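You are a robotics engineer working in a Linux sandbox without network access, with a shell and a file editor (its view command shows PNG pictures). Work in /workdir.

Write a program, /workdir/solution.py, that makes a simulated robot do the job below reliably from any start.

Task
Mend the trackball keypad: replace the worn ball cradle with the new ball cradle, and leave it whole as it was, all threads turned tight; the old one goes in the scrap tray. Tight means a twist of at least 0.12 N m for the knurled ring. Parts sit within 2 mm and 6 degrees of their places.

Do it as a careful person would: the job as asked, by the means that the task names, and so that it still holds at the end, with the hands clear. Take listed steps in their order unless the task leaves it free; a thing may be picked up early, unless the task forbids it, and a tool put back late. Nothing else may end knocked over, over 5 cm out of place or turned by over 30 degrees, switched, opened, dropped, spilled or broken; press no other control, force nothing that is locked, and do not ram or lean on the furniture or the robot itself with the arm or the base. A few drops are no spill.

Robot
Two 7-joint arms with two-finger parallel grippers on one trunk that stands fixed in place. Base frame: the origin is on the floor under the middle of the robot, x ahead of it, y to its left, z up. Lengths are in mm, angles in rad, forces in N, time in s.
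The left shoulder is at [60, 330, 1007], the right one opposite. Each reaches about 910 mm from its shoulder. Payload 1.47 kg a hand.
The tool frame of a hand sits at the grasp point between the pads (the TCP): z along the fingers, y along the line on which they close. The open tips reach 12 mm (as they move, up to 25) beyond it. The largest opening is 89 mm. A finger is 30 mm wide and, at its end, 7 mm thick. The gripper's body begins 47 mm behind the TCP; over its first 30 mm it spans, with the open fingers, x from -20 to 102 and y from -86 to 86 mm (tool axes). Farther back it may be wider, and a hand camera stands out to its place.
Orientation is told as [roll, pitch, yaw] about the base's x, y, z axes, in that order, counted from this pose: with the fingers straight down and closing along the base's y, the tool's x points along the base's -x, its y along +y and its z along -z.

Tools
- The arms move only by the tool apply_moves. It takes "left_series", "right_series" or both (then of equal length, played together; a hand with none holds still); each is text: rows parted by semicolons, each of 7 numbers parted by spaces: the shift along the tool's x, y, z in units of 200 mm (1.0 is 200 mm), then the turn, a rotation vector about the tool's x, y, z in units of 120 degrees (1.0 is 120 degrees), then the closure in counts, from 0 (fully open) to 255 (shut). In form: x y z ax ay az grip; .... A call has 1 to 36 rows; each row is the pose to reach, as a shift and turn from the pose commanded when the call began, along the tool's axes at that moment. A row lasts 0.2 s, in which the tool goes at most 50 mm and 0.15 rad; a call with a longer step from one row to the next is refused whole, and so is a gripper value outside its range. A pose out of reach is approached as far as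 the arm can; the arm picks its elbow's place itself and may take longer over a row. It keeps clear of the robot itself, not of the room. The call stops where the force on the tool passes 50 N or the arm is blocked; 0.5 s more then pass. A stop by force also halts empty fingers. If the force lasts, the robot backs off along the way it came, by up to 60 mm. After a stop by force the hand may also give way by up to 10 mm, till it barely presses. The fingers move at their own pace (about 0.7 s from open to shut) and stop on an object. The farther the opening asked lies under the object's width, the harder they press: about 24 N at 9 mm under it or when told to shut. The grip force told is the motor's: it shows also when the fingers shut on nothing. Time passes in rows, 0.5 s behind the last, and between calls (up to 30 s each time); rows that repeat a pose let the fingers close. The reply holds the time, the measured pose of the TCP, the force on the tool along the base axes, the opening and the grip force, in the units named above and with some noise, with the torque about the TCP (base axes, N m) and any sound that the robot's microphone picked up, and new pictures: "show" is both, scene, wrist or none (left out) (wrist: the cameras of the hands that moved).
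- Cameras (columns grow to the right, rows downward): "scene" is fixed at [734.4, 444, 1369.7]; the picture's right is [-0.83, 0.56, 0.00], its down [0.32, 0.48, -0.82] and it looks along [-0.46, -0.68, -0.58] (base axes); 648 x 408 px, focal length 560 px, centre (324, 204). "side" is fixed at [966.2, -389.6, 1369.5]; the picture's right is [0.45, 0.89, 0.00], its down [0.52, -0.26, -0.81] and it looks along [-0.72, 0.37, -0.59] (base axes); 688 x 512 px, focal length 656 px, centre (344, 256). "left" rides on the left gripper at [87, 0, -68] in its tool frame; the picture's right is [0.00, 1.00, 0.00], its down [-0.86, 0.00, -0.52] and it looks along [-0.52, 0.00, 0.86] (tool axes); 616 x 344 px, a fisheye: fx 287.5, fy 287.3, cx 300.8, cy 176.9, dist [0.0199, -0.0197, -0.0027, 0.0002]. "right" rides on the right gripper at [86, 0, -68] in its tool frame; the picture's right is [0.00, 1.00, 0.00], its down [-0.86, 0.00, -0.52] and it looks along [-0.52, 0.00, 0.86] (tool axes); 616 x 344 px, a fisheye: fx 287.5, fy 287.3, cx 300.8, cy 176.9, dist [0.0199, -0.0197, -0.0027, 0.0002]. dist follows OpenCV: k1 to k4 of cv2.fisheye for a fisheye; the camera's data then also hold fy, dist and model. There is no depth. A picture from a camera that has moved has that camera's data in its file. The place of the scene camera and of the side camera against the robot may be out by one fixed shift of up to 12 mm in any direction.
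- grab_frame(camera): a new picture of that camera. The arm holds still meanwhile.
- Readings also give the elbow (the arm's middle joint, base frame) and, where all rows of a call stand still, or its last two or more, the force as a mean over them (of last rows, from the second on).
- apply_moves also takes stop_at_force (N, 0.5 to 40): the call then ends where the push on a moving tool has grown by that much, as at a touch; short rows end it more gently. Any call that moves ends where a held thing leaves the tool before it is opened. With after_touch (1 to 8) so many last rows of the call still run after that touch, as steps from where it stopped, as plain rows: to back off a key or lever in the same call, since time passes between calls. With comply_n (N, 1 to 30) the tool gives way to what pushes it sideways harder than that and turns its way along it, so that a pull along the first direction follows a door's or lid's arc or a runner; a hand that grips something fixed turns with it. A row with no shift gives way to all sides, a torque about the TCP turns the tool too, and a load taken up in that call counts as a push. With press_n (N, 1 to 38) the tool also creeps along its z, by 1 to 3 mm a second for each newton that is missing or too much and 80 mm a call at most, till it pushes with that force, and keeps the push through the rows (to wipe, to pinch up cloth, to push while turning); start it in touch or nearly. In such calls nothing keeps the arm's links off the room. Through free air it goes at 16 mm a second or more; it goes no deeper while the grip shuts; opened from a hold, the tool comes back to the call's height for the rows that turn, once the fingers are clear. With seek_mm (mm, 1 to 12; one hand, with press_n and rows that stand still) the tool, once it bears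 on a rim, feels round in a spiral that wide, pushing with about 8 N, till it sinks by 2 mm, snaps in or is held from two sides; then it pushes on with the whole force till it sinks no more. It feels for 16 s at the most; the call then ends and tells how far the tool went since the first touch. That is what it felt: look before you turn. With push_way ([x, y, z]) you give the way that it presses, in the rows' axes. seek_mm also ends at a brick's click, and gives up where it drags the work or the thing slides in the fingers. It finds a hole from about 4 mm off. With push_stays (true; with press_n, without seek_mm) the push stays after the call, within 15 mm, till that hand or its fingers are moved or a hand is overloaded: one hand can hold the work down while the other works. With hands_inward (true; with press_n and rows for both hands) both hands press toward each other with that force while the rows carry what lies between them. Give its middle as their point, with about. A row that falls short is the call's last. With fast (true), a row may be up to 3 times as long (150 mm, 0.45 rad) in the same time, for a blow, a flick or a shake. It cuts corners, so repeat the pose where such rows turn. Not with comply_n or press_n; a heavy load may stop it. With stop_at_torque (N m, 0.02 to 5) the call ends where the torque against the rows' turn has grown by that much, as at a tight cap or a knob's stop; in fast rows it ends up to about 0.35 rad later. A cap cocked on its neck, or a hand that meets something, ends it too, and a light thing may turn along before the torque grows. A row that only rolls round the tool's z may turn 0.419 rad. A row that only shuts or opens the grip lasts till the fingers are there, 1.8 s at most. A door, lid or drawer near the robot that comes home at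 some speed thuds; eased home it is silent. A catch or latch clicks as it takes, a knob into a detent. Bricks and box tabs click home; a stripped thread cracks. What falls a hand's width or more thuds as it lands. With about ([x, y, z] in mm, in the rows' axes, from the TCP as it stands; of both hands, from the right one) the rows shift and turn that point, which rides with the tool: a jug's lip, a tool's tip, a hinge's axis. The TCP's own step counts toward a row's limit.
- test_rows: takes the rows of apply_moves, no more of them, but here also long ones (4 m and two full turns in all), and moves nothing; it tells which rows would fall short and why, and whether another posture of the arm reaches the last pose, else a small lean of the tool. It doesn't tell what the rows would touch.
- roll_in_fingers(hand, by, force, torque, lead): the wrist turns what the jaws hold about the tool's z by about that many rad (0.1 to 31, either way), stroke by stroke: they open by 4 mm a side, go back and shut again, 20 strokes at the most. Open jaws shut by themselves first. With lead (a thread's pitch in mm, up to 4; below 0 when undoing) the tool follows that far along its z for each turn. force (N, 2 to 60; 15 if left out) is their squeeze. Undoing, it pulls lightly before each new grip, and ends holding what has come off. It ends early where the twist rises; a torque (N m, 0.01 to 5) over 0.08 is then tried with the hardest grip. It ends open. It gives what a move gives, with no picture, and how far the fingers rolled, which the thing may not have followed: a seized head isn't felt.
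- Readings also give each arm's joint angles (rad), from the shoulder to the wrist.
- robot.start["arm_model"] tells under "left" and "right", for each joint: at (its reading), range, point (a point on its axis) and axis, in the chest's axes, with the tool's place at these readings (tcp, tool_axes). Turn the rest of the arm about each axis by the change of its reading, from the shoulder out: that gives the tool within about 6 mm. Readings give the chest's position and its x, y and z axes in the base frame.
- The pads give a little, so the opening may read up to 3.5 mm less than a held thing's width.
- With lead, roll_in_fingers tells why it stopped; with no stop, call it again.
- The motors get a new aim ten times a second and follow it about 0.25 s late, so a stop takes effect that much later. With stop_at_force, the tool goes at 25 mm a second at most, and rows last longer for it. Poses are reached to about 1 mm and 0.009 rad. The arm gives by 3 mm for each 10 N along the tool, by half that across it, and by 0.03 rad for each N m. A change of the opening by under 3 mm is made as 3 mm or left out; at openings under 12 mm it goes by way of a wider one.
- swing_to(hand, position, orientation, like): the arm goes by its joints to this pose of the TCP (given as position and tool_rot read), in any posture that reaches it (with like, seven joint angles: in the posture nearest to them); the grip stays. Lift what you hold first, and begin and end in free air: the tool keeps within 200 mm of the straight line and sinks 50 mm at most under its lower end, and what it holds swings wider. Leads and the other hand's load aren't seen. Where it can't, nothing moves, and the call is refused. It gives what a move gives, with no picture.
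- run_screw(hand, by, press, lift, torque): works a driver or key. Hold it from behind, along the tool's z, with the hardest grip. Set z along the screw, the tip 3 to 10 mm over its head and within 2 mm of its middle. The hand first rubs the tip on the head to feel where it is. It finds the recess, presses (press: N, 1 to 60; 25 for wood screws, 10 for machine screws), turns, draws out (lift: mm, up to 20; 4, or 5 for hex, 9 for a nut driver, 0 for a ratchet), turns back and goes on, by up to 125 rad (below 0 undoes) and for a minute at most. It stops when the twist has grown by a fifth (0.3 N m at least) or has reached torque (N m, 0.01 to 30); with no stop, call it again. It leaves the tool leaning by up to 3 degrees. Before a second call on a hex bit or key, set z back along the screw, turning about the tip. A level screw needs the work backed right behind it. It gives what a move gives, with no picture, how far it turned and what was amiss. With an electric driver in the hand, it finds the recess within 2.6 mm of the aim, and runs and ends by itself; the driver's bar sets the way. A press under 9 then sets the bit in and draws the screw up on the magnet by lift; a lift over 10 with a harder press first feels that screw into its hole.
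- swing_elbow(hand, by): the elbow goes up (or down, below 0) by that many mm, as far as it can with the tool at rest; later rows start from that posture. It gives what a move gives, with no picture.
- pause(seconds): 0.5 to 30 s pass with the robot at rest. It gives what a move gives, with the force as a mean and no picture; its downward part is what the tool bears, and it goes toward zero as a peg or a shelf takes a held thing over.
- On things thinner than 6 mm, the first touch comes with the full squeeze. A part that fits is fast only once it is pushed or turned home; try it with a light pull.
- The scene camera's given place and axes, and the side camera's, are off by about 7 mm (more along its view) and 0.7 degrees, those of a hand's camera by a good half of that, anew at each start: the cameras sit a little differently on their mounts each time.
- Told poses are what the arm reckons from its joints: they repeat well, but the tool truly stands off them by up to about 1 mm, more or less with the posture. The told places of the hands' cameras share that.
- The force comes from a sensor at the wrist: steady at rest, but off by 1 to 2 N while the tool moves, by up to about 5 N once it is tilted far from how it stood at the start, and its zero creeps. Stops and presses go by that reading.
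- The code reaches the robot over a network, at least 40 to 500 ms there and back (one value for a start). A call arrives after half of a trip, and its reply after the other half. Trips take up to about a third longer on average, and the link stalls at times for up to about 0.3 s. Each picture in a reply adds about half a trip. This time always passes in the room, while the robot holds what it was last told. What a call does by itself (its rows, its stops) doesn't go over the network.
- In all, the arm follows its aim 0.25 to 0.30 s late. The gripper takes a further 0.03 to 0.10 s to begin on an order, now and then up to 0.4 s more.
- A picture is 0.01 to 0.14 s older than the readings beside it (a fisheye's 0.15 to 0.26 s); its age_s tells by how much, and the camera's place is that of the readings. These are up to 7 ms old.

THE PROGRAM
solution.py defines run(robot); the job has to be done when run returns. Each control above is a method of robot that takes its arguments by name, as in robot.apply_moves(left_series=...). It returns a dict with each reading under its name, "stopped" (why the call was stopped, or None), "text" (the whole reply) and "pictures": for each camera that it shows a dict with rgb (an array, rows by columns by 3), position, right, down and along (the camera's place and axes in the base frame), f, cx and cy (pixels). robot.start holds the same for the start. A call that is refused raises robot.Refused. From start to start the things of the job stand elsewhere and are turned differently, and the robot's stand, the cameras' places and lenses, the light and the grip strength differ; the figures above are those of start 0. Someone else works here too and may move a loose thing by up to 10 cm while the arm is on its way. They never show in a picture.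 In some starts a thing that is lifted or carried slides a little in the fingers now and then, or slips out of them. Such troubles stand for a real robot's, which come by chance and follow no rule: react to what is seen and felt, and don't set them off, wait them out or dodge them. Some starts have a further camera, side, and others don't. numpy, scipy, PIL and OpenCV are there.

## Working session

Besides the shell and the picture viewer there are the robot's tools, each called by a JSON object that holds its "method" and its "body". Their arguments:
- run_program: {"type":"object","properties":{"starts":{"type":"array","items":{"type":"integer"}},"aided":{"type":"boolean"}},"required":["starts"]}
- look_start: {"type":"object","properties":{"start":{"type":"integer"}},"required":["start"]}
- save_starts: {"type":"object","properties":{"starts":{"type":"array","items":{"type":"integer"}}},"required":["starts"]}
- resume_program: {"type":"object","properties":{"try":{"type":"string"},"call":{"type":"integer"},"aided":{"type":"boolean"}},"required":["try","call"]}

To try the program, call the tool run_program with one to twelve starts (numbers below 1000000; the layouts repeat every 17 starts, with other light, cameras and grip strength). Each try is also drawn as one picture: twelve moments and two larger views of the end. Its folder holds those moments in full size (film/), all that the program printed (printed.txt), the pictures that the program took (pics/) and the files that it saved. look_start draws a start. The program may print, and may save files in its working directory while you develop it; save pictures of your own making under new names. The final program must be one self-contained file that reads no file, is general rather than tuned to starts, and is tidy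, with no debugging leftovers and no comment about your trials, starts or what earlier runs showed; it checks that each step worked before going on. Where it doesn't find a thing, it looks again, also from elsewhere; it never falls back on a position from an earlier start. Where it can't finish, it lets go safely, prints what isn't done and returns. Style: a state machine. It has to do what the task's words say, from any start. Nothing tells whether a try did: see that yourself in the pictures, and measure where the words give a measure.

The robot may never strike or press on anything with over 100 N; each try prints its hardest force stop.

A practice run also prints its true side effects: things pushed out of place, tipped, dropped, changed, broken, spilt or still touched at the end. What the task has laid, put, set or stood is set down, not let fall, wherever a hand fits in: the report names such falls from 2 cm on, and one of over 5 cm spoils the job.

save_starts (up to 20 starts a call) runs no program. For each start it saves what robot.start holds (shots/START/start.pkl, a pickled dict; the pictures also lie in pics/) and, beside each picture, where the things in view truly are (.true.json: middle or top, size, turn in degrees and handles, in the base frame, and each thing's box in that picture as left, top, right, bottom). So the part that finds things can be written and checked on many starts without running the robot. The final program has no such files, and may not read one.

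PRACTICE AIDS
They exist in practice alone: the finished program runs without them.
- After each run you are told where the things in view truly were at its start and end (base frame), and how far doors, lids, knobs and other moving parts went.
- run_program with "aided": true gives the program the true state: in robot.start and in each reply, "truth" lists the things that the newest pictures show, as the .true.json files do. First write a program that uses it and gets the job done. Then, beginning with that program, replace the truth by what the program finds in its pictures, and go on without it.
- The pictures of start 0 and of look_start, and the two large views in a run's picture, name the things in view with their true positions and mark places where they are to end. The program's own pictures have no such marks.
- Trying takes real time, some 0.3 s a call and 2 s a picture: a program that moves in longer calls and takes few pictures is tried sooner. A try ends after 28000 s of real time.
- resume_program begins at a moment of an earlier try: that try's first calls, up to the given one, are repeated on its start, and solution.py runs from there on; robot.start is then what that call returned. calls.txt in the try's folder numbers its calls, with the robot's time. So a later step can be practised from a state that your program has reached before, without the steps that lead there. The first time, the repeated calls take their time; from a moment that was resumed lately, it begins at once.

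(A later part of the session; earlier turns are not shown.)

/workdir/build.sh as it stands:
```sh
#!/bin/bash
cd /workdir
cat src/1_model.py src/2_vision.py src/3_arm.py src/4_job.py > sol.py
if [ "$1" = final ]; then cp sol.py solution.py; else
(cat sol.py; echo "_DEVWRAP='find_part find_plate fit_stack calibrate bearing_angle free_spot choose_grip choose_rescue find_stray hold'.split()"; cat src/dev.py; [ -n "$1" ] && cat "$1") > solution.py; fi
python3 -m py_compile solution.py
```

```bash
cd /workdir && cat src/3_arm.py
```

```text
# ---------------------------------------------------------------------------------------------
# Moving
# ---------------------------------------------------------------------------------------------

STRAIGHT_DOWN = np.diag([-1.0, 1.0, -1.0])
TIPS = 23.0                 # poses are those of the point between the fingertips, so far past the TCP
TIP_REACH = ([0, 20, 34, 42, 48, 55, 60, 70, 89], [24.4, 25.2, 24.8, 24, 23, 22.1, 21.1, 18.9, 12.3])
FULL_OPENING = 89.0
PAD = 15.0                  # half a finger's width
WRIST_BEHIND, WRIST_ASIDE, WRIST_REACH = 270.0, 76.0, 638.0
BENCH_REACH = 765.0         # level, from the shoulder to a thing on the bench, at the greatest lean
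GIVE = 0.15                 # mm that the hand gives for each newton across it
LEANS = np.radians([0, 3, 6, 9, 12, 15])
SWING = (0.25, 1.55)        # how far the hand may turn inward from the line shoulder - hand
ELBOW_UP = [-0.45, -0.6, 0.0, 2.1, 0.0, 1.6, -2.85]     # joints of a parked arm, from which all of SWING is free
FEEL = 0.7                  # mm a row where a touch is expected
MAX_ROWS = 36


def attitude(yaw, lean=0.0):
    """Tool axes with the fingers down, leaning outward about the line on which they close."""
    return Rotation.from_euler("yz", [-lean, yaw]).as_matrix() @ STRAIGHT_DOWN


def turn_between(first, second):
    """The rotation vector from one set of axes to another, in the first one's terms."""
    return Rotation.from_matrix(first.T @ second).as_rotvec()


def tip_excess(width):
    """How far the fingertips reach past the TIPS point at this opening."""
    return np.interp(width, *TIP_REACH) - TIPS


def hand_underside(part):
    """Points, in the tool's axes, of the fingers as they close on a part and of the gripper's body."""
    fingers = [(x, side * (part.radius + y), z) for x in np.linspace(-PAD - 1, PAD + 1, 5) for side in (-1, 1)
               for y, z in ((1, 1), (8, 1), (15, 1), (26, -18))]
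    return np.array(fingers + list(product((-22, 40, 104), range(-90, 91, 15), [-66])))


class Arm:
    """One arm with its gripper and its camera."""

    def __init__(self, robot, name):
        self.robot, self.name, self.reading = robot, name, robot.start
        self.side = 1 if name == "left" else -1
        self.shoulder = np.add(robot.start["chest position"], robot.start["arm_model"][name]["point"][0])
        self.aim, self.aim_axes = self.point, self.axes     # the commanded pose, which rows start from
        self.opening = self.width
        self.mount, self.calibrated = np.zeros(6), False
        self.part = self.foot_in_hand = self.axis_in_hand = None

    # Readings

    def read(self, name):
        return np.array(self.reading[f"{self.name}_{name}"], float)

    @property
    def axes(self):
        return Rotation.from_euler("xyz", self.read("tool_rot")).as_matrix() @ STRAIGHT_DOWN

    @property
    def point(self):
        return self.read("position") + TIPS * self.axes[:, 2]

    @property
    def width(self):
        return float(self.read("gripper_width"))

    @property
    def force(self):
        return self.read("contact_force")

    @property
    def twist(self):
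        return self.read("wrist_torque")[2]

    @property
    def foot(self):
        """Where the foot of the held part is."""
        return self.point + self.axes @ self.foot_in_hand

    def hang(self, axes):
        """From the hand, so turned, to the lowest level of the held part and the fingers, under the part."""
        axis = axes @ self.axis_in_hand
        middle = axes @ self.foot_in_hand + axis * self.part.height / 2
        return at_height(middle, min(middle[2] - half_extent(self.part, axis), -PAD * abs(axes[2, 0])))

    def miss(self, pose):
        """How far the hand is from a pose, with a turn of 0.01 rad counted as a millimetre."""
        return np.linalg.norm(np.r_[self.point - pose[0], 100 * turn_between(pose[1], self.axes)])

    # Reach

    def yaw_at(self, place, swing=SWING[0]):
        return np.arctan2(*(np.asarray(place)[:2] - self.shoulder[:2])[::-1]) + self.side * swing

    def reaches(self, points, axes):
        wrist = points - WRIST_BEHIND * axes[:, 2] - self.shoulder
        along = wrist @ axes[:, 2]
        aside = np.sqrt(np.sum(wrist ** 2, axis=-1) - along ** 2) - WRIST_ASIDE
        return np.hypot(along, aside) <= WRIST_REACH

    def lean_for(self, *poses):
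        """The least lean with which the hand gets to all these (point, yaw), or None."""
        for lean in LEANS:
            if all(self.reaches(point, attitude(yaw, lean)) for point, yaw in poses):
                return lean
        return None

    # Motion

    def move(self, points, axes=None, step=40.0, turn_step=0.13, settle=0, **stops):
        """Go through points while turning to these axes. Returns whether one of the stops ended
        the way. Raises Trouble if the hand is hindered otherwise, or loses what it holds."""
        corners, first_axes = np.vstack([self.aim, points]), self.aim_axes
        way = np.r_[0, np.cumsum(np.linalg.norm(np.diff(corners, axis=0), axis=1) + 1e-6)]
        turn = turn_between(first_axes, first_axes if axes is None else axes)

        def pose_at(share):
            return (np.array([np.interp(share * way[-1], way, line) for line in corners.T]),
                    first_axes @ Rotation.from_rotvec(share * turn).as_matrix())

        count = int(np.ceil(max(way[-1] / step, np.linalg.norm(turn) / turn_step)))
        poses = [pose_at(min(row / count, 1)) for row in range(1, count + settle + 1)]
        stopped = False
        while poses and not stopped:
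            stopped = self.play(poses[:MAX_ROWS], stops)
            poses = poses[MAX_ROWS:]
        if stopped:
            self.aim, self.aim_axes = min(map(pose_at, np.linspace(0, 1, 10 * count + 1)), key=self.miss)
        astray = self.miss((self.aim, self.aim_axes)) > 8
        lost = self.part and (self.width < self.part.held - 5 or "left the tool" in str(self.reading["stopped"]))
        if astray or lost or (way[-1] > 25 and not stopped):
            self.adopt_reading(1.0 if astray or lost else 0.2)
        if lost:
            name, self.part = self.part.name, None
            raise Trouble(f"the {name} slipped out of the fingers")
        if astray or (stopped and not stops):
            raise Trouble(f"the {self.name} hand didn't get to its aim")
        return stopped

    def play(self, poses, stops):
        """One call of rows. Returns whether it was stopped."""
        closure = round(255 * np.clip(1 - self.opening / FULL_OPENING, 0, 1))
        origin, rows = self.aim - TIPS * self.aim_axes[:, 2], []
        for point, axes in poses:
            shift = (point - TIPS * axes[:, 2] - origin) @ self.aim_axes / 200
            turn = turn_between(self.aim_axes, axes) / np.radians(120)
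            rows.append(" ".join(f"{value:.5f}" for value in (*shift, *turn)) + f" {closure}")
        self.reading = self.robot.apply_moves(**{f"{self.name}_series": ";".join(rows)}, show="none", **stops)
        self.aim, self.aim_axes = poses[-1]
        return bool(self.reading["stopped"])

    def adopt_reading(self, share):
        """The commanded pose is only known through the readings: draw it toward them."""
        turn = share * turn_between(self.aim_axes, self.axes)
        self.aim = self.aim + share * (self.point - self.aim)
        self.aim_axes = self.aim_axes @ Rotation.from_rotvec(turn).as_matrix()

    def unwind(self):
        """Bring a parked arm's joints into the posture that keeps them off their ends."""
        if np.abs(self.read("joint angles") - ELBOW_UP).max() > 0.4:
            self.reading = self.robot.swing_to(hand=self.name, position=self.read("position").tolist(),
                                               orientation=self.read("tool_rot").tolist(), like=ELBOW_UP)
            self.adopt_reading(1.0)

    def feel(self, by, force=2.0):
        """Creep up or down. Returns whether the hand met something."""
        return self.move(self.aim + by * UP, step=FEEL, stop_at_force=force)

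    def set_opening(self, width):
        self.opening = min(width, FULL_OPENING)
        self.move(self.aim, settle=1)

    def squeeze(self, part, leeway=2.5):
        self.set_opening(part.held - 10)
        if not -2.5 < self.width - part.held < leeway:
            raise Trouble(f"the fingers didn't find the {part.name}")

    def hold(self, part, foot, axis=UP):
        """Note that the shut fingers hold this part, which they have centred between them."""
        self.part, self.axis_in_hand = part, unit(axis @ self.axes * [1, 0, 1])
        middle = (foot + axis * part.height / 2 - self.point) @ self.axes * [1, 0, 1]
        self.foot_in_hand = middle - self.axis_in_hand * part.height / 2

    def release(self):
        self.part = None
        self.set_opening(self.width + 10)

    # Pictures

    def look(self):
        """A view from where the hand is. Pictures lag behind the readings, so it comes to rest first."""
        self.reading = self.robot.pause(seconds=0.5)
        picture = self.robot.grab_frame(camera=self.name)["pictures"][self.name]
        half, reach = self.width / 2, tip_excess(self.width) + 3
        finger = [(x, y, z) for x in (-18, 18) for y, z in
                  ((half - 3, reach), (half + 11, reach), (half - 3, -40), (half + 32, -36), (95, -75), (0, -95))]
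        view = View(picture, self.mount)
        for side in (1, -1):
            view.hide(self.point + (np.array(finger) * [1, side, 1]) @ self.axes.T)
        if self.part:
            hull = [Arc(self.part.radius + 4, height) for height in (0, self.part.height)]
            view.hide(view.trace(hull, self.foot, self.axes @ self.axis_in_hand)[0])
        return view

    def sight_in_hand(self, view):
        """Measure how the held part sits, as this camera sees it. Returns whether it is as it was taken."""
        part, axes, point = self.part, self.axes, self.point
        middle = self.foot_in_hand + self.axis_in_hand * part.height / 2
        tilts = part is not BALL

        def placed(shifts, pitch):
            axis = Rotation.from_rotvec([0, np.radians(pitch * tilts), 0]).apply(self.axis_in_hand)
            return middle + shifts - axis * part.height / 2, axis

        def score(shifts, pitch):
            feet, axis = placed(shifts, pitch)
            return view.edge_score(part.edges, point + feet @ axes.T, axes @ axis)

        in_pads = grid((0, 0), 10, 1.0).reshape(-1, 2)
        shifts = np.vstack([np.insert(in_pads, 1, across, axis=1) for across in (-1, 0, 1)])
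        pitches = np.arange(-25.0, 26, 5) if tilts else [0.0]
        scores = [score(shifts, pitch) * (1 - 0.005 * abs(pitch) - 0.01 * np.linalg.norm(shifts, axis=1))
                  for pitch in pitches]
        row, column = np.unravel_index(np.argmax(scores), np.shape(scores))
        free, _ = climb(lambda x: score(x[:3], x[3])[0], np.r_[shifts[column], pitches[row]], [0.5, 0.5, 0.5, 1.5])
        # If it hasn't slid, its height in the hand is known, and the rest can be had more exactly.
        level, _ = climb(lambda xy: score(np.r_[xy, 0], 0)[0], np.array([free[0] + free[2], free[1]]), [0.3, 0.3])
        steady = np.linalg.norm(free[:3]) < (3.0 if abs(level[0]) < 1.5 else 1.8) and abs(free[3] * tilts) < 4.5
        self.foot_in_hand, self.axis_in_hand = placed(np.r_[level, 0], 0) if steady else placed(free[:3], free[3])
        return steady
```

```bash
cd /workdir && sed -n 1,440p src/4_job.py
```

```text
# ---------------------------------------------------------------------------------------------
# The job
# ---------------------------------------------------------------------------------------------

ASIDE, NECK = "a free spot on the bench", "the keypad's neck"
MENDED = (NEW_CRADLE, BALL, COLLAR, RING)
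TRIES = 12                  # for each step
LOOKING = 66.0              # opening at which the fingers leave the view free
CLEAR_MATCH = 1.3           # a standing part that matches so well is no look-alike

# Heights over the bench
CARRY = 42.0                # of a carried part's foot, at the least
TRAVEL = 76.0               # of empty fingertips
OVERVIEW = 210.0
PARKED = 300.0

# A honeycomb of offsets from the aim, some of which are tried when a part catches on a rim
PROBES = [0.8 * np.array([i + j / 2, 0.87 * j, 0]) for i, j in product(range(-3, 4), repeat=2)]
PROBES_TRIED = 20

# Leans of the hand as it takes and as it sets down a part that is to be turned onto its next face
TURN_OVER = np.radians([25, -62])

MAP_STEP = 4.0
MAP = grid((600, 0), 700, MAP_STEP)[:, 80:-90]      # the places on the map of the bare bench


class Repair:
    """The state machine. Each state is a method that returns the next one."""

    def __init__(self, robot):
        self.robot = robot
        self.arms = [Arm(robot, "right"), Arm(robot, "left")]
        self.surveyed = self.scrapped = self.tight = False
        self.failures, self.fewest_left = 0, np.inf
        # What is known of the bench
        self.bench = BENCH_GUESS
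        self.bare = np.zeros(MAP.shape[:2], bool)
        self.plates = {}                                # plate: (x, y, yaw)
        self.loose = {}                                 # part: where its foot was last known
        self.strays = {}                                # part: round where it has got away
        self.neck = None                                # the neck's axis, at the bench's height
        self.stack = [WORN_CRADLE, BALL, COLLAR, RING]  # what is on the neck
        self.ring_height = RING_TIGHT
        # The carry under way
        self.part = self.goal = self.place_yaw = self.lean = None
        self.hand_over = False                          # whether it's set aside for the other arm
        self.tried_yaws = []                            # at which the fingers haven't got at the part

    def run(self):
        state = self.survey
        while state:
            try:
                state = state()
            except (Trouble, self.robot.Refused, ValueError, cv2.error) as trouble:
                print(f"{state.__name__}: {trouble}")
                self.failures += 1
                if state == self.give_up:
                    return
                state = self.recover if self.failures <= TRIES + 2 else self.give_up

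    # States

    def survey(self):
        """Find all that the job needs, and feel the height of the bench."""
        for arm in self.arms:
            self.park(arm)
        for plate in (KEYPAD, KEYPAD, SCRAP_TRAY, PARTS_DISH):      # from afar, the keypad's ends look alike
            self.search_plate(plate)
        self.search_part(NEW_CRADLE)
        self.switch_to(self.best_arm(self.neck))
        arm = self.arm
        spot = self.find_room(self.neck, [arm])
        arm.opening = 48.0
        self.travel(spot + TRAVEL * UP, attitude(arm.yaw_at(spot)))
        if arm.move(spot + 10 * UP, step=5, stop_at_force=3):
            arm.move(arm.aim + 4 * UP)
        if not arm.feel(-50):
            raise Trouble("the bench wasn't felt")
        self.bench = self.neck[2] = arm.point[2] - tip_excess(arm.width)
        self.surveyed = True
        return self.plan

    def plan(self):
        """Choose what comes next."""
        steps = self.steps_left()
        if len(steps) < self.fewest_left and not self.strays:
            self.failures, self.fewest_left = 0, len(steps)
        if self.failures >= TRIES:
            return self.give_up
        if not self.surveyed:
            return self.survey
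        self.hand_over = False
        if self.strays:
            self.part = list(self.strays)[-1]
            return self.rescue
        if not steps:
            return self.inspect if self.tight else self.tighten
        self.part, self.goal = steps[0]
        return self.unscrew if self.part is RING and RING in self.stack else self.fetch

    def unscrew(self):
        """Undo the ring stroke by stroke, till a light pull shows that it is free, and lift it off.
        It may catch at the very start of its thread, which then lets go only under a pull."""
        self.use(self.best_arm(self.neck))
        self.overview(self.neck)
        low, high = self.take_ring_station()
        self.part, self.goal = RING, ASIDE
        to_go = (RING.seat - self.ring_height) * 2 * np.pi / THREAD_PITCH + 1.5
        firm, caught = True, not self.ring_is_down()
        while to_go > -16:
            unloaded = self.regrip_ring(low)[0]
            if caught:
                self.tension_ring(unloaded)
            if firm:
                stalled = self.stroke(low, low + 0.4, turn_step=0.04, stop_at_torque=0.45)
            else:
                stalled = self.stroke(low, high, stop_at_torque=0.15)
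                to_go -= high - low
            if (caught or to_go < 0) and self.pull_ring(unloaded):
                self.lift_off(RING.entry - 2)
                return self.set_down
            if stalled and firm:
                raise Trouble("the ring doesn't come loose")
            firm = caught = stalled
        raise Trouble("the ring doesn't come off")

    def fetch(self):
        """Look at the part and at where it is to go, then take it."""
        part = self.part
        source = self.neck if part in self.stack else self.loose[part]
        target = source if self.goal is ASIDE else self.neck if self.goal is NECK else self.plates[self.goal]
        arm = self.best_arm(source, target)
        if arm is None:
            arm, target, self.goal, self.hand_over = self.best_arm(source), source, ASIDE, True
        self.use(arm)
        if self.goal is ASIDE:
            self.overview(source)
        foot, view = self.sight_part(part)
        swing, place_swing, self.lean = self.choose_grip(part, foot, view, target)
        self.place_yaw = arm.yaw_at(target, place_swing)
        if self.goal is NECK:
            self.sight_neck(place_swing)
        if self.goal is NECK or swing != SWING[0]:
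            planned, foot = foot, self.sight_part(part, swing)[0]
            if gap(foot, planned) > 8 or gap(self.neck, target) > 8 and self.goal is NECK:
                raise Trouble("a thing has been moved")
        self.grasp(part, foot, arm.yaw_at(foot, swing))
        return self.insert if self.goal is NECK else self.set_down

    def set_down(self):
        """Carry the held part to a free spot or to its tray, and set it down by touch."""
        arm, part = self.arm, self.arm.part
        if self.goal is ASIDE:
            target = self.find_room(arm.foot, self.arms if self.hand_over else [arm], self.lean < 0)
            self.bare[gap(MAP, target) < 25] = False
            self.place_yaw = arm.side * np.pi / 2 if part in self.strays else arm.yaw_at(target)
            view = self.carry(target)
        else:
            target, view = self.carry_to_tray(self.goal)
        if part not in self.strays and arm.sight_in_hand(view):
            arm.mount[0] -= 0.7 * arm.foot_in_hand[1]       # the part truly is midway between the fingers
        self.lower(target)
        if part in self.strays:
            self.doubt(part, target)
            return self.plan
        return self.verify

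    def insert(self):
        """Carry the held part to the neck and feel it into its seat."""
        arm, part = self.arm, self.arm.part
        seat = self.neck + part.seat * UP
        view = self.carry(seat)
        if not view.shows_neck(self.neck):
            raise Trouble("the keypad has been moved")
        if not arm.sight_in_hand(view) and self.failures < TRIES / 2:
            raise Trouble(f"the {part.name} has slid in the fingers")
        hand, height = seat - arm.aim_axes @ arm.foot_in_hand, part.entry + 2
        if arm.move([at_height(hand, arm.aim[2]), hand + height * UP], step=3, stop_at_force=3):
            raise Trouble(f"the {part.name} met something over its seat")
        probes, deepest, hint = list(PROBES), np.inf, np.zeros(3)
        for _ in range(PROBES_TRIED):
            probes.sort(key=lambda probe: gap(probe, hint))
            arm.move(hand + probes[0] + height * UP, step=1)
            if not arm.feel(-height - 3):
                raise Trouble(f"the seat of the {part.name} wasn't felt")
            left = arm.foot[2] - seat[2]
            if left < 1.6:
                arm.release()
                self.stack.append(part)
                return self.verify
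            if left < deepest - 0.7:        # the rim's chamfer draws the part toward the seat's middle
                deepest, hint = left, arm.point - hand
            if left > height - 3.5:
                probes.pop(0)
            height = left + 2
            arm.move(arm.aim + 2 * UP, step=1)
        raise Trouble(f"the {part.name} doesn't go into its seat")

    def verify(self):
        """See that the part has ended where it was put."""
        part = self.part
        if self.goal is NECK:
            seat = self.neck + part.seat * UP
            self.rise(self.arm)
            foot, sharpness = fit_upright(self.arm.look(), part.shown, seat, 6)
            if sharpness < 1.2 or gap(foot, seat) > 3.2:
                self.doubt(part, seat)
                raise Trouble(f"the {part.name} doesn't sit right")
        else:
            foot, view = self.sight_part(part)
            if self.goal is not ASIDE and not self.is_in(self.goal, foot, view):
                raise Trouble(f"the {part.name} isn't in the {self.goal.name}")
            self.scrapped |= self.goal is SCRAP_TRAY
        return self.plan

    def rescue(self):
        """Find out how a stray part lies. Unless it sits or stands well, take it up to put it right."""
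        part = self.part
        middle, axis, view = self.examine(part)
        foot, tilt = middle - axis * part.height / 2, np.degrees(np.arccos(axis[2]))
        if tilt < 7 and self.is_seated(part, foot):
            self.stack.append(part)
        elif tilt < 7 and self.stands_free(part, foot, view):
            self.loose[part] = at_height(foot, self.support(foot[None])[0])
        else:
            self.failures += 1
            arm, point, yaw, self.lean = self.choose_rescue(part, middle, axis, view)
            self.switch_to(arm)
            hemmed_in = point[2] + 3 > foot[2] + part.height or len(self.tried_yaws) >= 2
            if hemmed_in and tilt < 10 and foot[2] < self.bench + 8 and part is not BALL:
                self.drag(part, foot, view)
                return self.plan
            self.reach_down(part, point, yaw)
            arm.squeeze(part, leeway=8)
            arm.hold(part, foot, axis)
            self.lift_off(25)
            self.hand_over = arm is not self.arms[0]
            self.lean = max(np.radians(40 - tilt), TURN_OVER[1]) if tilt > 48 and not self.hand_over else 0.0
            return self.put_away
        del self.strays[part]
        return self.plan

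    def put_away(self):
        """Choose where a part can wait that is in the hand out of turn."""
        arm, dish = self.arm, at_height(self.plates[PARTS_DISH], self.bench + TRAVEL)
        self.goal, lean = self.refuge(arm.part), arm.lean_for((dish, arm.yaw_at(dish)))
        if self.goal is PARTS_DISH and lean is None:
            self.goal, self.hand_over = ASIDE, True
        elif self.goal is PARTS_DISH:
            self.place_yaw, self.lean = arm.yaw_at(dish), lean
        return self.set_down

    def tighten(self):
        """Run the ring down its thread, then creep on till the wrist reads the twist aimed at."""
        self.use(self.best_arm(self.neck))
        low, high = self.take_ring_station()
        arm = self.arm
        for _ in range(round(24 / (high - low))):
            self.regrip_ring(high)
            if self.stroke(high, low, turn_step=0.1, stop_at_torque=0.1):
                break
        else:
            raise Trouble("the ring doesn't get tight")
        rest, twists = self.regrip_ring(high)[1], [0.0]
        for yaw in np.arange(high - 0.03, max(high - 0.8, low), -0.03):
            arm.move(arm.aim, attitude(yaw, self.lean))
            twists.append(arm.twist - rest)
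            if np.mean(twists[-3:]) >= AIM_TWIST or twists[-1] > 1.5 * AIM_TWIST:
                break
        arm.release()
        if twists[-1] < TIGHT_TWIST:
            raise Trouble("the ring doesn't hold its twist")
        self.sight_neck()
        if not self.ring_is_down():
            print("The ring is tight before it is down, so it comes off again.")
            self.failures += 1
            return self.unscrew
        print(f"The ring is tight at {twists[-1]:.2f} N m.")
        self.tight, self.failures = True, 0
        return self.plan

    def inspect(self):
        """See that the worn cradle is still in the scrap tray, and take the hands away."""
        self.part = WORN_CRADLE
        self.use(self.best_arm(self.loose[WORN_CRADLE]))
        if not self.is_in(SCRAP_TRAY, *self.sight_part(WORN_CRADLE)):
            self.scrapped = False
            raise Trouble("the worn cradle has left the scrap tray")
        self.park(self.arm)
        print("The keypad is mended, and the worn cradle is in the scrap tray.")
        return None

    def recover(self):
        """Get back to an empty, raised hand. A held part is laid aside, to be taken afresh."""
        arm, part = self.arm, self.part
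        if arm.part and arm.part not in self.stack:
            self.lean = np.clip(self.lean, 0, LEANS[-1])
            return self.put_away
        if arm.opening < arm.width - 3:
            arm.release()
        if part and part not in self.stack and (part not in self.loose or self.failures % 3 == 0):
            self.doubt(part, self.loose.get(part, self.strays.get(part, arm.point)))
        self.rise(arm)
        if self.failures % 4 == 0:
            self.park(arm)
        return self.plan

    def give_up(self):
        """Tell what isn't done, let go on whatever is under the hand, and take it away."""
        for part, goal in self.steps_left():
            print(f"Not done: the {part.name} to {getattr(goal, 'name', goal)}.")
        print("Not done: the last look at the scrap tray." if self.tight else "Not done: tightening the ring.")
        if self.arm.part:
            self.arm.move(at_height(self.arm.aim, self.bench), step=2, stop_at_force=2)
        self.arm.release()
        self.park(self.arm)
        return None

    # What is known of the bench

    def steps_left(self):
        """The carries that are still to do, as (part, goal)."""
        kept = len(self.stack) if NEW_CRADLE in self.stack else 0
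        steps = [(part, self.refuge(part)) for part in self.stack[kept:][::-1] if part is not WORN_CRADLE]
        steps += [] if self.scrapped else [(WORN_CRADLE, SCRAP_TRAY)]
        return steps + [(part, NECK) for part in MENDED[kept:]]

    def doubt(self, part, place):
        """Forget how a part lies: it is to be looked for round this place."""
        if part in self.stack:
            self.stack.remove(part)
        self.loose.pop(part, None)
        self.strays[part] = at_height(place, self.bench)

    def note_plate(self, plate, place):
        if place is not None:
            self.plates[plate] = place
            if plate is KEYPAD:
                self.neck = at_height(place[:2] + turned(NECK_AT, place[2]), self.bench)
        return place is not None

    def on_plate(self, plate, places):
        """Places in a plate's own axes, and how far they are beyond its edge."""
        place = self.plates[plate]
        own = turned(places[..., :2] - place[:2], -place[2])
        return own, np.max(np.abs(own) - plate.half, axis=-1)

    def support(self, places):
        """Height of the bench, tray or keypad at these places."""
        heights = np.zeros(places.shape[:-1])
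        for plate in self.plates:
            own, beyond = self.on_plate(plate, places)
            heights[beyond < 0] = plate.rim
            heights[beyond < -TRAY_WALL] = plate.floor
            if plate is KEYPAD:
                heights[on_keys(own)] = KEYS[2]
        return self.bench + heights

    def tops(self, places):
        """Height of all that is known to stand at these places."""
        heights = self.support(places)
        heights[gap(places, self.neck) < NECK_RADIUS] = self.bench + NECK_TOP
        for part, foot in [*self.loose.items(), *((part, self.neck + part.seat * UP) for part in self.stack)]:
            heights = np.maximum(heights, (gap(places, foot) < part.radius) * (foot[2] + part.height))
        return heights

    def inward(self, place):
        """The nearest place among the job's things. Behind and beside them, tall things may stand."""
        if len(self.plates) < 3:
            return place
        sides = [known[1] for known in (*self.plates.values(), *self.loose.values())]
        return np.clip(place, [-np.inf, min(sides) - 60, -np.inf], [self.neck[0] + 50, max(sides) + 60, np.inf])

    @staticmethod
    def refuge(part):
        """Where a part can wait: the ball would roll off the bench."""
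        return PARTS_DISH if part is BALL else ASIDE

    def is_in(self, tray, foot, view):
        self.note_plate(tray, find_plate(view, tray, foot, 60, self.bench))
        return self.on_plate(tray, foot)[1] < -15

    def is_seated(self, part, foot):
        """Whether an upright part with its foot here sits on the stack as the next one should."""
        level = MENDED.index(part) if part in MENDED else 0
        lowest = RING_TIGHT if part is RING else part.seat
        return (level == len(self.stack) and gap(foot, self.neck) < 2.5
                and lowest - 2 < foot[2] - self.bench < part.seat + 2)

    def is_on_neck(self, cradle, views):
        """Whether a cradle may lie on the neck, which doesn't clearly show bare in these views."""
        bare, taken = (np.mean([fit_stack(view, stack, self.neck)[2] for view in views]) for stack in ([], [cradle]))
        return not self.stack and bare < taken + 0.2

    def stands_free(self, part, foot, view):
        """Whether an upright part with its foot here can wait there, and be taken in the plain way."""
        if part is BALL and not self.is_in(PARTS_DISH, foot, view):
            return False
        rest = self.support(foot[None])[0]
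        yaws = self.arm.yaw_at(foot, np.linspace(*SWING, 6))
        return (abs(foot[2] - rest) < 3 and rest < self.bench + 5
                and min(self.crowding(part, at_height(foot, rest), yaw, view) for yaw in yaws) < 0.5)

    def free_spot(self, near, arms, leaning):
        """The nearest bare spot with room for a part and the fingers that these arms reach, or None.
        It lies in line with the keypad and the trays, and on the near side of the scrap.
        A hand that leans far over to the right needs room there too, and must not come over the neck."""
        places = with_height(MAP, self.bench)
        room = cv2.distanceTransform(np.pad(np.uint8(self.bare), 1), cv2.DIST_L2, 5)[1:-1, 1:-1] * MAP_STEP
        for part, foot in self.loose.items():
            room = np.minimum(room, gap(MAP, foot) - part.radius)
        depths = [place[0] for place in (self.neck, *self.plates.values())]
        good = (room > 36) & (gap(MAP, self.neck) > 95)
        good &= (MAP[..., 0] > min(depths) - 30) & (MAP[..., 0] < max(depths) + 10)
        scrap = self.plates[SCRAP_TRAY][1]
        good &= (MAP[..., 1] - scrap) * (self.plates[PARTS_DISH][1] - scrap) > 0
        for arm in arms:
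            good &= arm.reaches(places + (TRAVEL + 10) * UP, STRAIGHT_DOWN)
        cost = gap(MAP, near) + 6 * np.maximum(62 - room, 0) + 30 * np.maximum(46 - room, 0)
        cost += 2 * np.maximum(min(depths) - MAP[..., 0], 0)        # toward the bench's edge
        if leaning:
            good &= (MAP[..., 1] < self.neck[1]) | (MAP[..., 0] < self.neck[0] - 125)
            cost += 3 * np.maximum(50 - np.roll(room, round(75 / MAP_STEP), axis=0), 0)
        return places[np.unravel_index(np.argmin(np.where(good, cost, np.inf)), cost.shape)] if good.any() else None

    def find_room(self, near, arms, leaning=False):
        """A free spot, looked for over more of the bench if the map shows none."""
        views = self.sweep(near)
        while (spot := self.free_spot(near, arms, leaning)) is None:
            if next(views, None) is None:
                raise Trouble("there is no free spot on the bench")
        return spot

    # Choosing arms and grips

    def best_arm(self, *places):
        """The arm that works best at all these places, or None if no arm reaches them all."""
        costs = {}
```

```bash
cd /workdir && sed -n 441,870p src/4_job.py
```

```text
        for arm in self.arms:
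            lean = arm.lean_for(*[(at_height(place, self.bench + TRAVEL + 5), arm.yaw_at(place, 0.5))
                                  for place in places])
            if lean is not None:
                costs[arm] = lean + 0.12 * (arm is not self.arms[0]) + 0.05 * (arm is not self.arm)
        if not costs and len(places) == 1:
            raise Trouble("a thing lies out of reach")
        return min(costs, key=costs.get, default=None)

    def in_reach(self, places):
        return np.min([gap(places, arm.shoulder) for arm in self.arms], axis=0) < BENCH_REACH

    def switch_to(self, arm):
        if arm is not self.arm:
            self.park(self.arm)
            self.arm = arm

    def use(self, arm):
        """Go on with this arm, its camera calibrated and the other arm out of its way."""
        self.switch_to(arm)
        if not arm.calibrated:
            self.calibrate_camera()

    def choose_grip(self, part, foot, view, target):
        """Swing at the grasp, swing at the target and lean, so that the fingers have room at both
        and the new cradle's bearings end as the worn one's were."""
        arm, choices = self.arm, []
        bearings = bearing_angle(view, foot) if part is NEW_CRADLE and self.goal is NECK else None
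        swings = np.arange(SWING[0], SWING[1] + 0.01, 0.05)
        over_target, place_yaws = at_height(target, self.bench + TRAVEL), arm.yaw_at(target, swings)
        reached = [arm.lean_for((over_target, yaw)) is not None for yaw in place_yaws]
        for swing in swings:
            yaw, place_costs = arm.yaw_at(foot, swing), np.where(reached, swings, np.inf)
            if bearings is not None:
                place_costs += 20 * np.abs(wrap(bearings + place_yaws - yaw - self.plates[KEYPAD][2], 2 * np.pi / 3))
            if self.goal in self.plates:
                place_costs += 3 * np.abs(wrap(place_yaws + np.pi / 2 - self.plates[self.goal][2], np.pi))
            best = np.argmin(place_costs)
            lean = arm.lean_for((at_height(foot, self.bench + TRAVEL), yaw), (over_target, place_yaws[best]))
            if lean is not None:
                cost = (swing + place_costs[best] + 4 * lean + self.staleness(yaw)
                        + 0.5 * self.crowding(part, foot, yaw, view))
                choices.append((cost, swing, swings[best], lean))
        if not choices:
            raise Trouble(f"no grip on the {part.name} reaches its goal")
        return min(choices)[1:]

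    def choose_rescue(self, part, middle, axis, view):
        """Arm, point, yaw and lean for a grip across a part's level diameter, however the part lies."""
        choices = []
        for arm, swing, along in product(self.arms, np.arange(SWING[0], 2.3, 0.1), (0, -8, 8)):
            yaw = arm.yaw_at(middle, swing)
            least = arm.lean_for((at_height(middle, self.bench + TRAVEL), yaw))
            for lean in [] if least is None else [least] + [TURN_OVER[0]] * int(axis[2] < -0.7):
                axes = attitude(yaw, lean)
                point = middle + along * unit(at_height(axes[:, 0], 0)) + (part.grip - part.height / 2) * UP
                hand = hand_underside(part) @ axes.T
                point[2] += max(np.max(self.tops(point + hand) + 2 - (point + hand)[:, 2]), 0)
                shallow = max(point[2] - middle[2] - 0.25 * part.height * abs(axis[2]) + 4, 0)
                cost = (12 * (axis @ axes[:, 1]) ** 2 + 0.06 * shallow ** 2 + 0.03 * abs(along) + 0.2 * swing
                        + 0.3 * self.clutter(middle + hand[hand[:, 2] < 12], view) + (arm is not self.arms[0])
                        + (-2 if lean == TURN_OVER[0] else 3 * lean) + self.staleness(yaw))
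                choices.append((cost, arm, point, yaw, lean))
        if not choices:
            raise Trouble(f"the {part.name} lies out of reach")
        return min(choices, key=lambda choice: choice[0])[1:]

    def staleness(self, yaw):
        """A cost for taking a part as has been tried in vain."""
        return sum(2 * np.exp(-(wrap(yaw - tried, np.pi) / 0.4) ** 2) for tried in self.tried_yaws)

    def clutter(self, places, view):
        """At how many of these places something unknown is seen on the bench."""
        pixels = view.pixels(with_height(places[:, :2], self.bench)[None])
        return np.sum(view.sample((1 - view.mask("wood")) * view.clear, pixels) * (self.tops(places) <= self.bench))

    def crowding(self, part, foot, yaw, view):
        """How much stands where the open fingers come down round a part."""
        if part in self.stack:
            return 0.0
        pads = np.array([(x, side * (part.radius + y)) for x in (-16, 0, 16) for y in (3, 9, 16) for side in (-1, 1)])
        places = foot[:2] + turned(pads, yaw)
        return np.sum(self.tops(places) > foot[2] + part.grip - 1.5) + 0.2 * self.clutter(places, view)

    # Looking

    def close_up(self, place, height=TRAVEL, swing=SWING[0]):
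        """A view from over a place, or from as near to that as the arm reaches."""
        arm, point = self.arm, at_height(place, self.bench + height)
        nearer, yaw = unit(at_height(arm.shoulder - point, 0)), arm.yaw_at(point, swing)
        while arm.lean_for((point, yaw)) is None:
            point = point + 10 * nearer
        if not arm.part and arm.opening < LOOKING:
            self.rise(arm)          # fingers that open in a tray would take it along
            arm.opening = LOOKING
        self.travel(point, attitude(yaw, arm.lean_for((point, yaw))))
        return arm.look()

    def overview(self, place, short_by=70):
        """A view from high up, on the robot's side of a place. It renews the map of the bare bench."""
        depth = place[0] if self.neck is None else min(place[0], self.neck[0])
        view = self.close_up((max(depth - short_by, 330), place[1]), OVERVIEW)
        pixels = view.pixels(with_height(MAP, self.bench))
        seen = (view.sample(view.clear, pixels) > 0.99) & (gap(MAP, view.eye) < 400)
        self.bare[seen] = view.sample(view.mask("wood"), pixels)[seen] > 0.4
        return view

    def sweep(self, around):
        """Overviews of more and more of the bench, starting at a place."""
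        for short_by in (70, -20, 150):
            for shift in (0, 150, -150, 320, -320):
                place = np.array([around[0], np.clip(around[1] + shift, -520, 520)])
                if self.arm.side * place[1] < -250 and not self.arm.part:
                    self.switch_to(self.arms[self.arm is self.arms[0]])
                if self.arm.side * place[1] >= -250:
                    yield self.overview(place, short_by)

    def search_plate(self, plate):
        for view in self.sweep(self.plates.get(plate, self.plates.get(KEYPAD, (450, -50)))):
            place = find_plate(view, plate, view.eye + [200, 0, 0], 240, self.bench)
            if self.note_plate(plate, place):
                return
        raise Trouble(f"the {plate.name} isn't to be seen")

    def hide_neck(self, view):
        """The neck looks much like the worn cradle."""
        view.hide(view.trace(NECK_HULL, self.neck)[0])

    def find_loose(self, view, part, centre, within):
        """The foot of a part that stands in reach round `centre`, or None, and how well it matches.
        The keypad is left out: its keys look much like a cradle."""
        self.hide_neck(view)
        places = grid(centre, within, 4.0).reshape(-1, 2)
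        places = places[self.in_reach(places) & (self.on_plate(KEYPAD, places)[1] > 0)]
        return find_part(view, part, with_height(places, self.support(places))) if len(places) else (None, 0.0)

    def search_part(self, part):
        """Look over the bench till the part shows clearly. Failing that, the best match is taken."""
        finds = []
        for view in self.sweep(self.loose.get(part, self.neck)):
            finds.append(self.find_loose(view, part, view.eye + [130, 0, 0], 200))
            if finds[-1][1] > CLEAR_MATCH:
                break
        foot = max(finds, key=lambda find: find[1])[0]
        if foot is None:
            raise Trouble(f"the {part.name} isn't to be seen")
        self.loose[part] = foot

    def sight_keypad(self, swing=SWING[0]):
        """A close view of the neck, taken again if the keypad isn't where it was."""
        for _ in range(4):
            expected = self.neck
            view = self.close_up(expected, swing=swing)
            if not self.note_plate(KEYPAD, find_plate(view, KEYPAD, self.plates[KEYPAD], 120, self.bench)):
                self.search_plate(KEYPAD)
            elif gap(self.neck, expected) < 20:
                return view
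        raise Trouble("the keypad isn't where it was seen")

    def sight_neck(self, swing=SWING[0]):
        """Measure the neck's axis by what stands on it. Returns the view."""
        view = self.sight_keypad(swing)
        neck, self.ring_height, sharpness = fit_stack(view, self.stack, self.neck)
        ball_gone = BALL in self.stack and view.share([BALL.colour], BALL.faces[1:], neck + BALL.seat * UP)[0] < 0.3
        if sharpness < 1.2 or ball_gone:
            if self.stack and self.failures and not self.arm.part:
                self.doubt(self.stack[-1], self.neck)
            raise Trouble("the neck doesn't look as it should")
        self.plates[KEYPAD][:2] += (neck - self.neck)[:2]
        self.neck = neck
        return view

    def sight_part(self, part, swing=SWING[0]):
        """The part's foot, measured from close over it, and that view."""
        if part in self.stack:
            view = self.sight_neck(swing)
            return self.neck + part.seat * UP, view
        for _ in range(4):
            expected = self.loose[part]
            view = self.close_up(expected, max(expected[2] - self.bench + part.height + 22, 50), swing)
            foot = self.find_loose(view, part, expected, 130)[0]
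            if foot is None:
                self.search_part(part)
                swing += 0.5 if swing < 1.0 else -0.7       # the next look is from another side
            else:
                self.loose[part] = foot
                if gap(foot, expected) < 8:
                    return foot, view
        raise Trouble(f"the {part.name} isn't where it was seen")

    def leads(self, part):
        """Places where a stray part may be: where it got away, then wherever an overview hints at it."""
        tried = [self.strays[part]]
        yield tried[0]
        for view in self.sweep(tried[0]):
            for middle in blobs([view], part, view.eye + [130, 0, 0], 220, self.support, 4):
                near = part is BALL or (gap(middle, self.inward(middle)) < 130 and middle[0] > self.neck[0] - 220)
                fresh = gap(tried[1:] or [[0, 0]], middle).min() > 40
                if near and fresh and self.in_reach(middle) and fit_pose([view], part, middle)[0] > 0.85 * part.match:
                    tried.append(middle)
                    yield middle

    def examine(self, part):
        """The middle and the axis of a stray part, from views all round it, and one of these."""
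        for place in self.leads(part):
            for _ in range(2):
                station = np.clip(self.inward(place), place - [np.inf, 60, 0], place + [np.inf, 60, 0])
                self.use(self.best_arm(station))
                views = [self.close_up(station, 110, swing) for swing in (1.65, 0.95, SWING[0])]
                if part is WORN_CRADLE and not self.is_on_neck(part, views):
                    for view in views:
                        self.hide_neck(view)
                found = find_stray(views, part, place, 90, self.support)
                if found is None or not self.in_reach(found[0]):
                    break
                offset, place = gap(found[0], place), found[0]
                if offset < 45:
                    self.strays[part] = place
                    self.follow_neighbours(views[-1], place)
                    return *found, views[-1]
        self.failures += 3
        raise Trouble(f"the {part.name} isn't to be seen")

    def follow_neighbours(self, view, place):
        """Note where the trays and loose parts round a place are now: a falling one may have pushed them."""
        for tray in (SCRAP_TRAY, PARTS_DISH):
            if gap(self.plates[tray], place) < 110:
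                self.note_plate(tray, find_plate(view, tray, self.plates[tray], 40, self.bench))
        for part, foot in self.loose.items():
            seen = self.find_loose(view, part, foot, 40)[0] if gap(foot, place) < 110 else None
            self.loose[part] = foot if seen is None else seen

    def calibrate_camera(self):
        """Find the camera's true mount from views of the neck with the hand turned and shifted."""
        self.sight_keypad()
        stations = (((0, 0), TRAVEL, SWING[0]), ((0, 0), TRAVEL, 0.9), ((0, 0), TRAVEL, SWING[1]),
                    ((-30, 0), 170, SWING[1]), ((-30, 60), 170, SWING[0]), ((-30, -60), 170, SWING[0]),
                    ((0, 0), TRAVEL + 25, SWING[0]))
        views = [self.close_up(self.neck[:2] + shift, height, swing) for shift, height, swing in stations]
        mount, neck, misfit = calibrate(views, stack_edges(self.stack, self.ring_height), self.neck)
        if misfit > 2.0:
            raise Trouble("the views of the keypad don't agree")
        self.arm.mount, self.arm.calibrated, self.neck = mount, True, neck

    # Handling

    def rise(self, arm):
        if arm.aim[2] < self.bench + TRAVEL - 3:
            arm.move(at_height(arm.aim, self.bench + TRAVEL), step=15)

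    def travel(self, point, axes):
        """Take the hand to a pose, up and over what stands on the bench. Outside the job's things
        it keeps its height, and where that is low it goes out slowly and by touch."""
        arm, floor = self.arm, self.bench + TRAVEL
        if gap(arm.aim, point) > 8 or np.abs(axes - arm.aim_axes).max() > 0.1:
            self.rise(arm)
        start = at_height(arm.aim, max(arm.aim[2], min(point[2], floor)))
        over = at_height(point, max(point[2], min(arm.aim[2], floor)))
        way_in = [start, self.inward(start), self.inward(over)] if gap(start, over) > 20 else [start, over]
        if gap(way_in[-1], over) == 0 or point[2] >= self.bench + OVERVIEW:
            arm.move([*way_in, over, point], axes)
            return
        arm.move(way_in, axes)
        if arm.move([over, point], step=5, stop_at_force=3.5):
            arm.move(way_in[-1], step=10)
            raise Trouble("the hand met something beyond the job's things")

    def park(self, arm):
        self.rise(arm)
        point = np.array([310.0, arm.side * 470.0, self.bench + PARKED])
        over = np.array([min(arm.aim[0] - 60, 420), 0.7 * arm.aim[1] + 0.3 * point[1],
                         max(arm.aim[2], self.bench + OVERVIEW)])
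        if gap(arm.aim, point) > 20:
            arm.move([over, point], attitude(arm.yaw_at(point)))
        arm.unwind()

    def grip_point(self, part, foot):
        """Where the hand goes to hold a part, with the fingers' lowest corner clear of its support."""
        return foot + (part.grip + tip_excess(part.held) + 12 * np.sin(self.lean)) * UP

    def reach_down(self, part, point, yaw):
        """Bring the open fingers down round a part, till the hand is at this point."""
        arm = self.arm
        arm.opening = part.held + 13
        self.tried_yaws.append(yaw)
        self.travel(at_height(point, max(self.tops(point[None])[0] + 10, arm.aim[2])), attitude(yaw, self.lean))
        if arm.move(point, step=4, stop_at_force=3):
            raise Trouble(f"the fingers met something beside the {part.name}")

    def grasp(self, part, foot, yaw):
        self.reach_down(part, self.grip_point(part, foot), yaw)
        self.arm.squeeze(part)
        self.arm.hold(part, foot)
        self.lift_off(part.entry + 2 if part in self.stack else 5)

    def drag(self, part, foot, view):
        """Draw a hemmed-in part to where it has more room, with the shut fingers in its hollow."""
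        arm, disc = self.arm, grid((0, 0), part.radius + 20, 4).reshape(-1, 2)
        weights = np.maximum(part.radius + 20 - gap(disc, (0, 0)), 0)

        def tightness(place):
            places = place + disc
            return weights @ (self.tops(places) > foot[2] + 4) + self.clutter(places, view) + gap(place, foot)

        way = at_height(min(grid(foot, 30, 6).reshape(-1, 2), key=tightness) - foot[:2], 0)
        top, yaw = foot + part.height * UP, arm.yaw_at(foot)
        arm.opening = 0.0
        self.travel(top + 15 * UP, attitude(yaw, arm.lean_for((top, yaw)) or 0.0))
        arm.feel(-20)
        arm.move(arm.aim + UP)
        arm.move(arm.aim + way + 5 * unit(way), step=3, stop_at_force=3)
        self.rise(arm)
        self.strays[part], self.tried_yaws = foot + way, []

    def lift_off(self, by):
        """Draw the held part straight up out of its place, and leave it there if it sticks."""
        arm, part = self.arm, self.arm.part
        if part in self.stack:
            self.stack.remove(part)
        if self.loose.pop(part, None) is not None:
            self.bare[(gap(MAP, arm.foot) < part.radius + 20) & (self.support(MAP) == self.bench)] = True
        self.tried_yaws = []
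        if arm.move(arm.aim + by * UP, step=2, stop_at_force=7):
            arm.release()
            raise Trouble(f"the {part.name} sticks")

    def carry_height(self, place):
        """A height for the carried part's foot at which it and the fingers clear all that is known."""
        reach = self.arm.part.radius + 32
        places = grid(place, reach, 4)
        return max(self.bench + CARRY, self.tops(places[gap(places, place) < reach]).max() + 6)

    def carry(self, target):
        """Carry the held part low over the bench to above a target. Returns the view from there."""
        arm, axes = self.arm, attitude(self.place_yaw, self.lean)
        hang = at_height(arm.hang(axes), min(arm.hang(axes)[2], arm.hang(arm.aim_axes)[2]))
        start = arm.aim + hang
        arm.move(arm.aim + max(self.carry_height(start) - start[2], 0) * UP, step=5)
        line = np.linspace(start, target, int(gap(start, target) / 10) + 2)
        arm.move([at_height(place, self.carry_height(place)) - hang for place in line], axes, step=12)
        return arm.look()

    def carry_to_tray(self, tray):
        """Carry the held part to over a tray's middle, wherever that is now. Returns it and the view."""
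        for _ in range(4):
            expected = self.plates[tray]
            view = self.carry(at_height(expected, self.bench))
            if not self.note_plate(tray, find_plate(view, tray, expected, 130, self.bench)):
                self.search_plate(tray)
            elif gap(self.plates[tray], expected) < 15:
                return at_height(self.plates[tray], self.bench + tray.floor), view
        raise Trouble(f"the {tray.name} isn't where it was seen")

    def lower(self, target):
        """Set the held part down by touch."""
        arm, part = self.arm, self.arm.part
        hand = target - arm.hang(arm.aim_axes)
        arm.move(at_height(hand, arm.aim[2]), step=10)
        touched = arm.move(hand + 6 * UP, step=3, stop_at_force=3) or arm.feel(-16)
        if not touched or arm.point[2] > hand[2] + 11:
            raise Trouble(f"the {part.name} doesn't come down as it should")
        self.loose[part] = at_height(arm.foot, target[2])
        arm.release()

    # Turning the ring

    def take_ring_station(self):
        """Measure the neck and bring the open fingers down round the ring. Returns their span of yaw."""
        arm = self.arm
        self.sight_neck()
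        choices = []
        for swing in np.linspace(SWING[1], 0.75, 5):
            span = sorted(arm.yaw_at(self.neck, np.array([SWING[0], swing])))
            lean = arm.lean_for(*[(self.neck + TRAVEL * UP, yaw) for yaw in span])
            if lean is not None:
                choices.append((5 * lean - swing, lean, span))
        if not choices:
            raise Trouble("the ring lies out of reach")
        _, self.lean, span = min(choices)
        self.reach_down(RING, self.grip_point(RING, self.neck + RING.seat * UP), arm.yaw_at(self.neck))
        return span

    def regrip_ring(self, yaw):
        """Take the ring afresh at this yaw. Returns the upward force and the twist read while open."""
        arm = self.arm
        if arm.opening < RING.held:
            arm.release()
        arm.move(self.grip_point(RING, self.neck + RING.seat * UP), attitude(yaw, self.lean))
        unloaded = arm.force[2], arm.twist
        arm.squeeze(RING)
        self.feel_neck()
        arm.hold(RING, self.neck + RING.seat * UP)
        return unloaded

    def stroke(self, first, last, **manner):
        """Turn the gripped ring from one yaw to another, following its thread. Returns whether it stalled."""
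        arm = self.arm
        point = at_height(self.neck, arm.aim[2] + (last - first) * THREAD_PITCH / (2 * np.pi))
        stalled = arm.move(point, attitude(last, self.lean), **manner)
        self.feel_neck()
        return stalled

    def tension_ring(self, unloaded):
        """Rise in small steps till the gripped ring is under a light pull."""
        for _ in range(5):
            if unloaded - self.arm.force[2] < 2.0:
                self.arm.move(self.arm.aim + 0.5 * UP)

    def pull_ring(self, unloaded):
        """Pull lightly at the gripped ring. Returns whether it came along; if not, it's let go."""
        arm = self.arm
        if not arm.feel(4, force=3.5) and unloaded - arm.force[2] < 2.2:
            return True
        arm.release()
        return False

    def ring_is_down(self):
        return self.ring_height <= RING_TIGHT + 1.6

    def feel_neck(self):
        """Correct the neck's place by the shut fingers, which have its axis midway between them."""
        arm = self.arm
        across = at_height(arm.axes[:, 1], 0)
        self.neck = self.neck + across * (across @ (arm.point + GIVE * arm.force - self.neck))


def run(robot):
    Repair(robot).run()
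```

```bash
cd /workdir && ./build.sh final && awk 'length>120' solution.py | wc -l && grep -n -i -E "open\(|pickle|truth|start ?[0-9]|trial|debug" solution.py; cp solution.py solution_final3.py; rm -rf src_final3; cp -r src src_final3; python3 -m pyflakes solution.py 2>&1 | head; wc -l solution.py
```

```text
0
python3.13: No module named pyflakes
1572 solution.py
```

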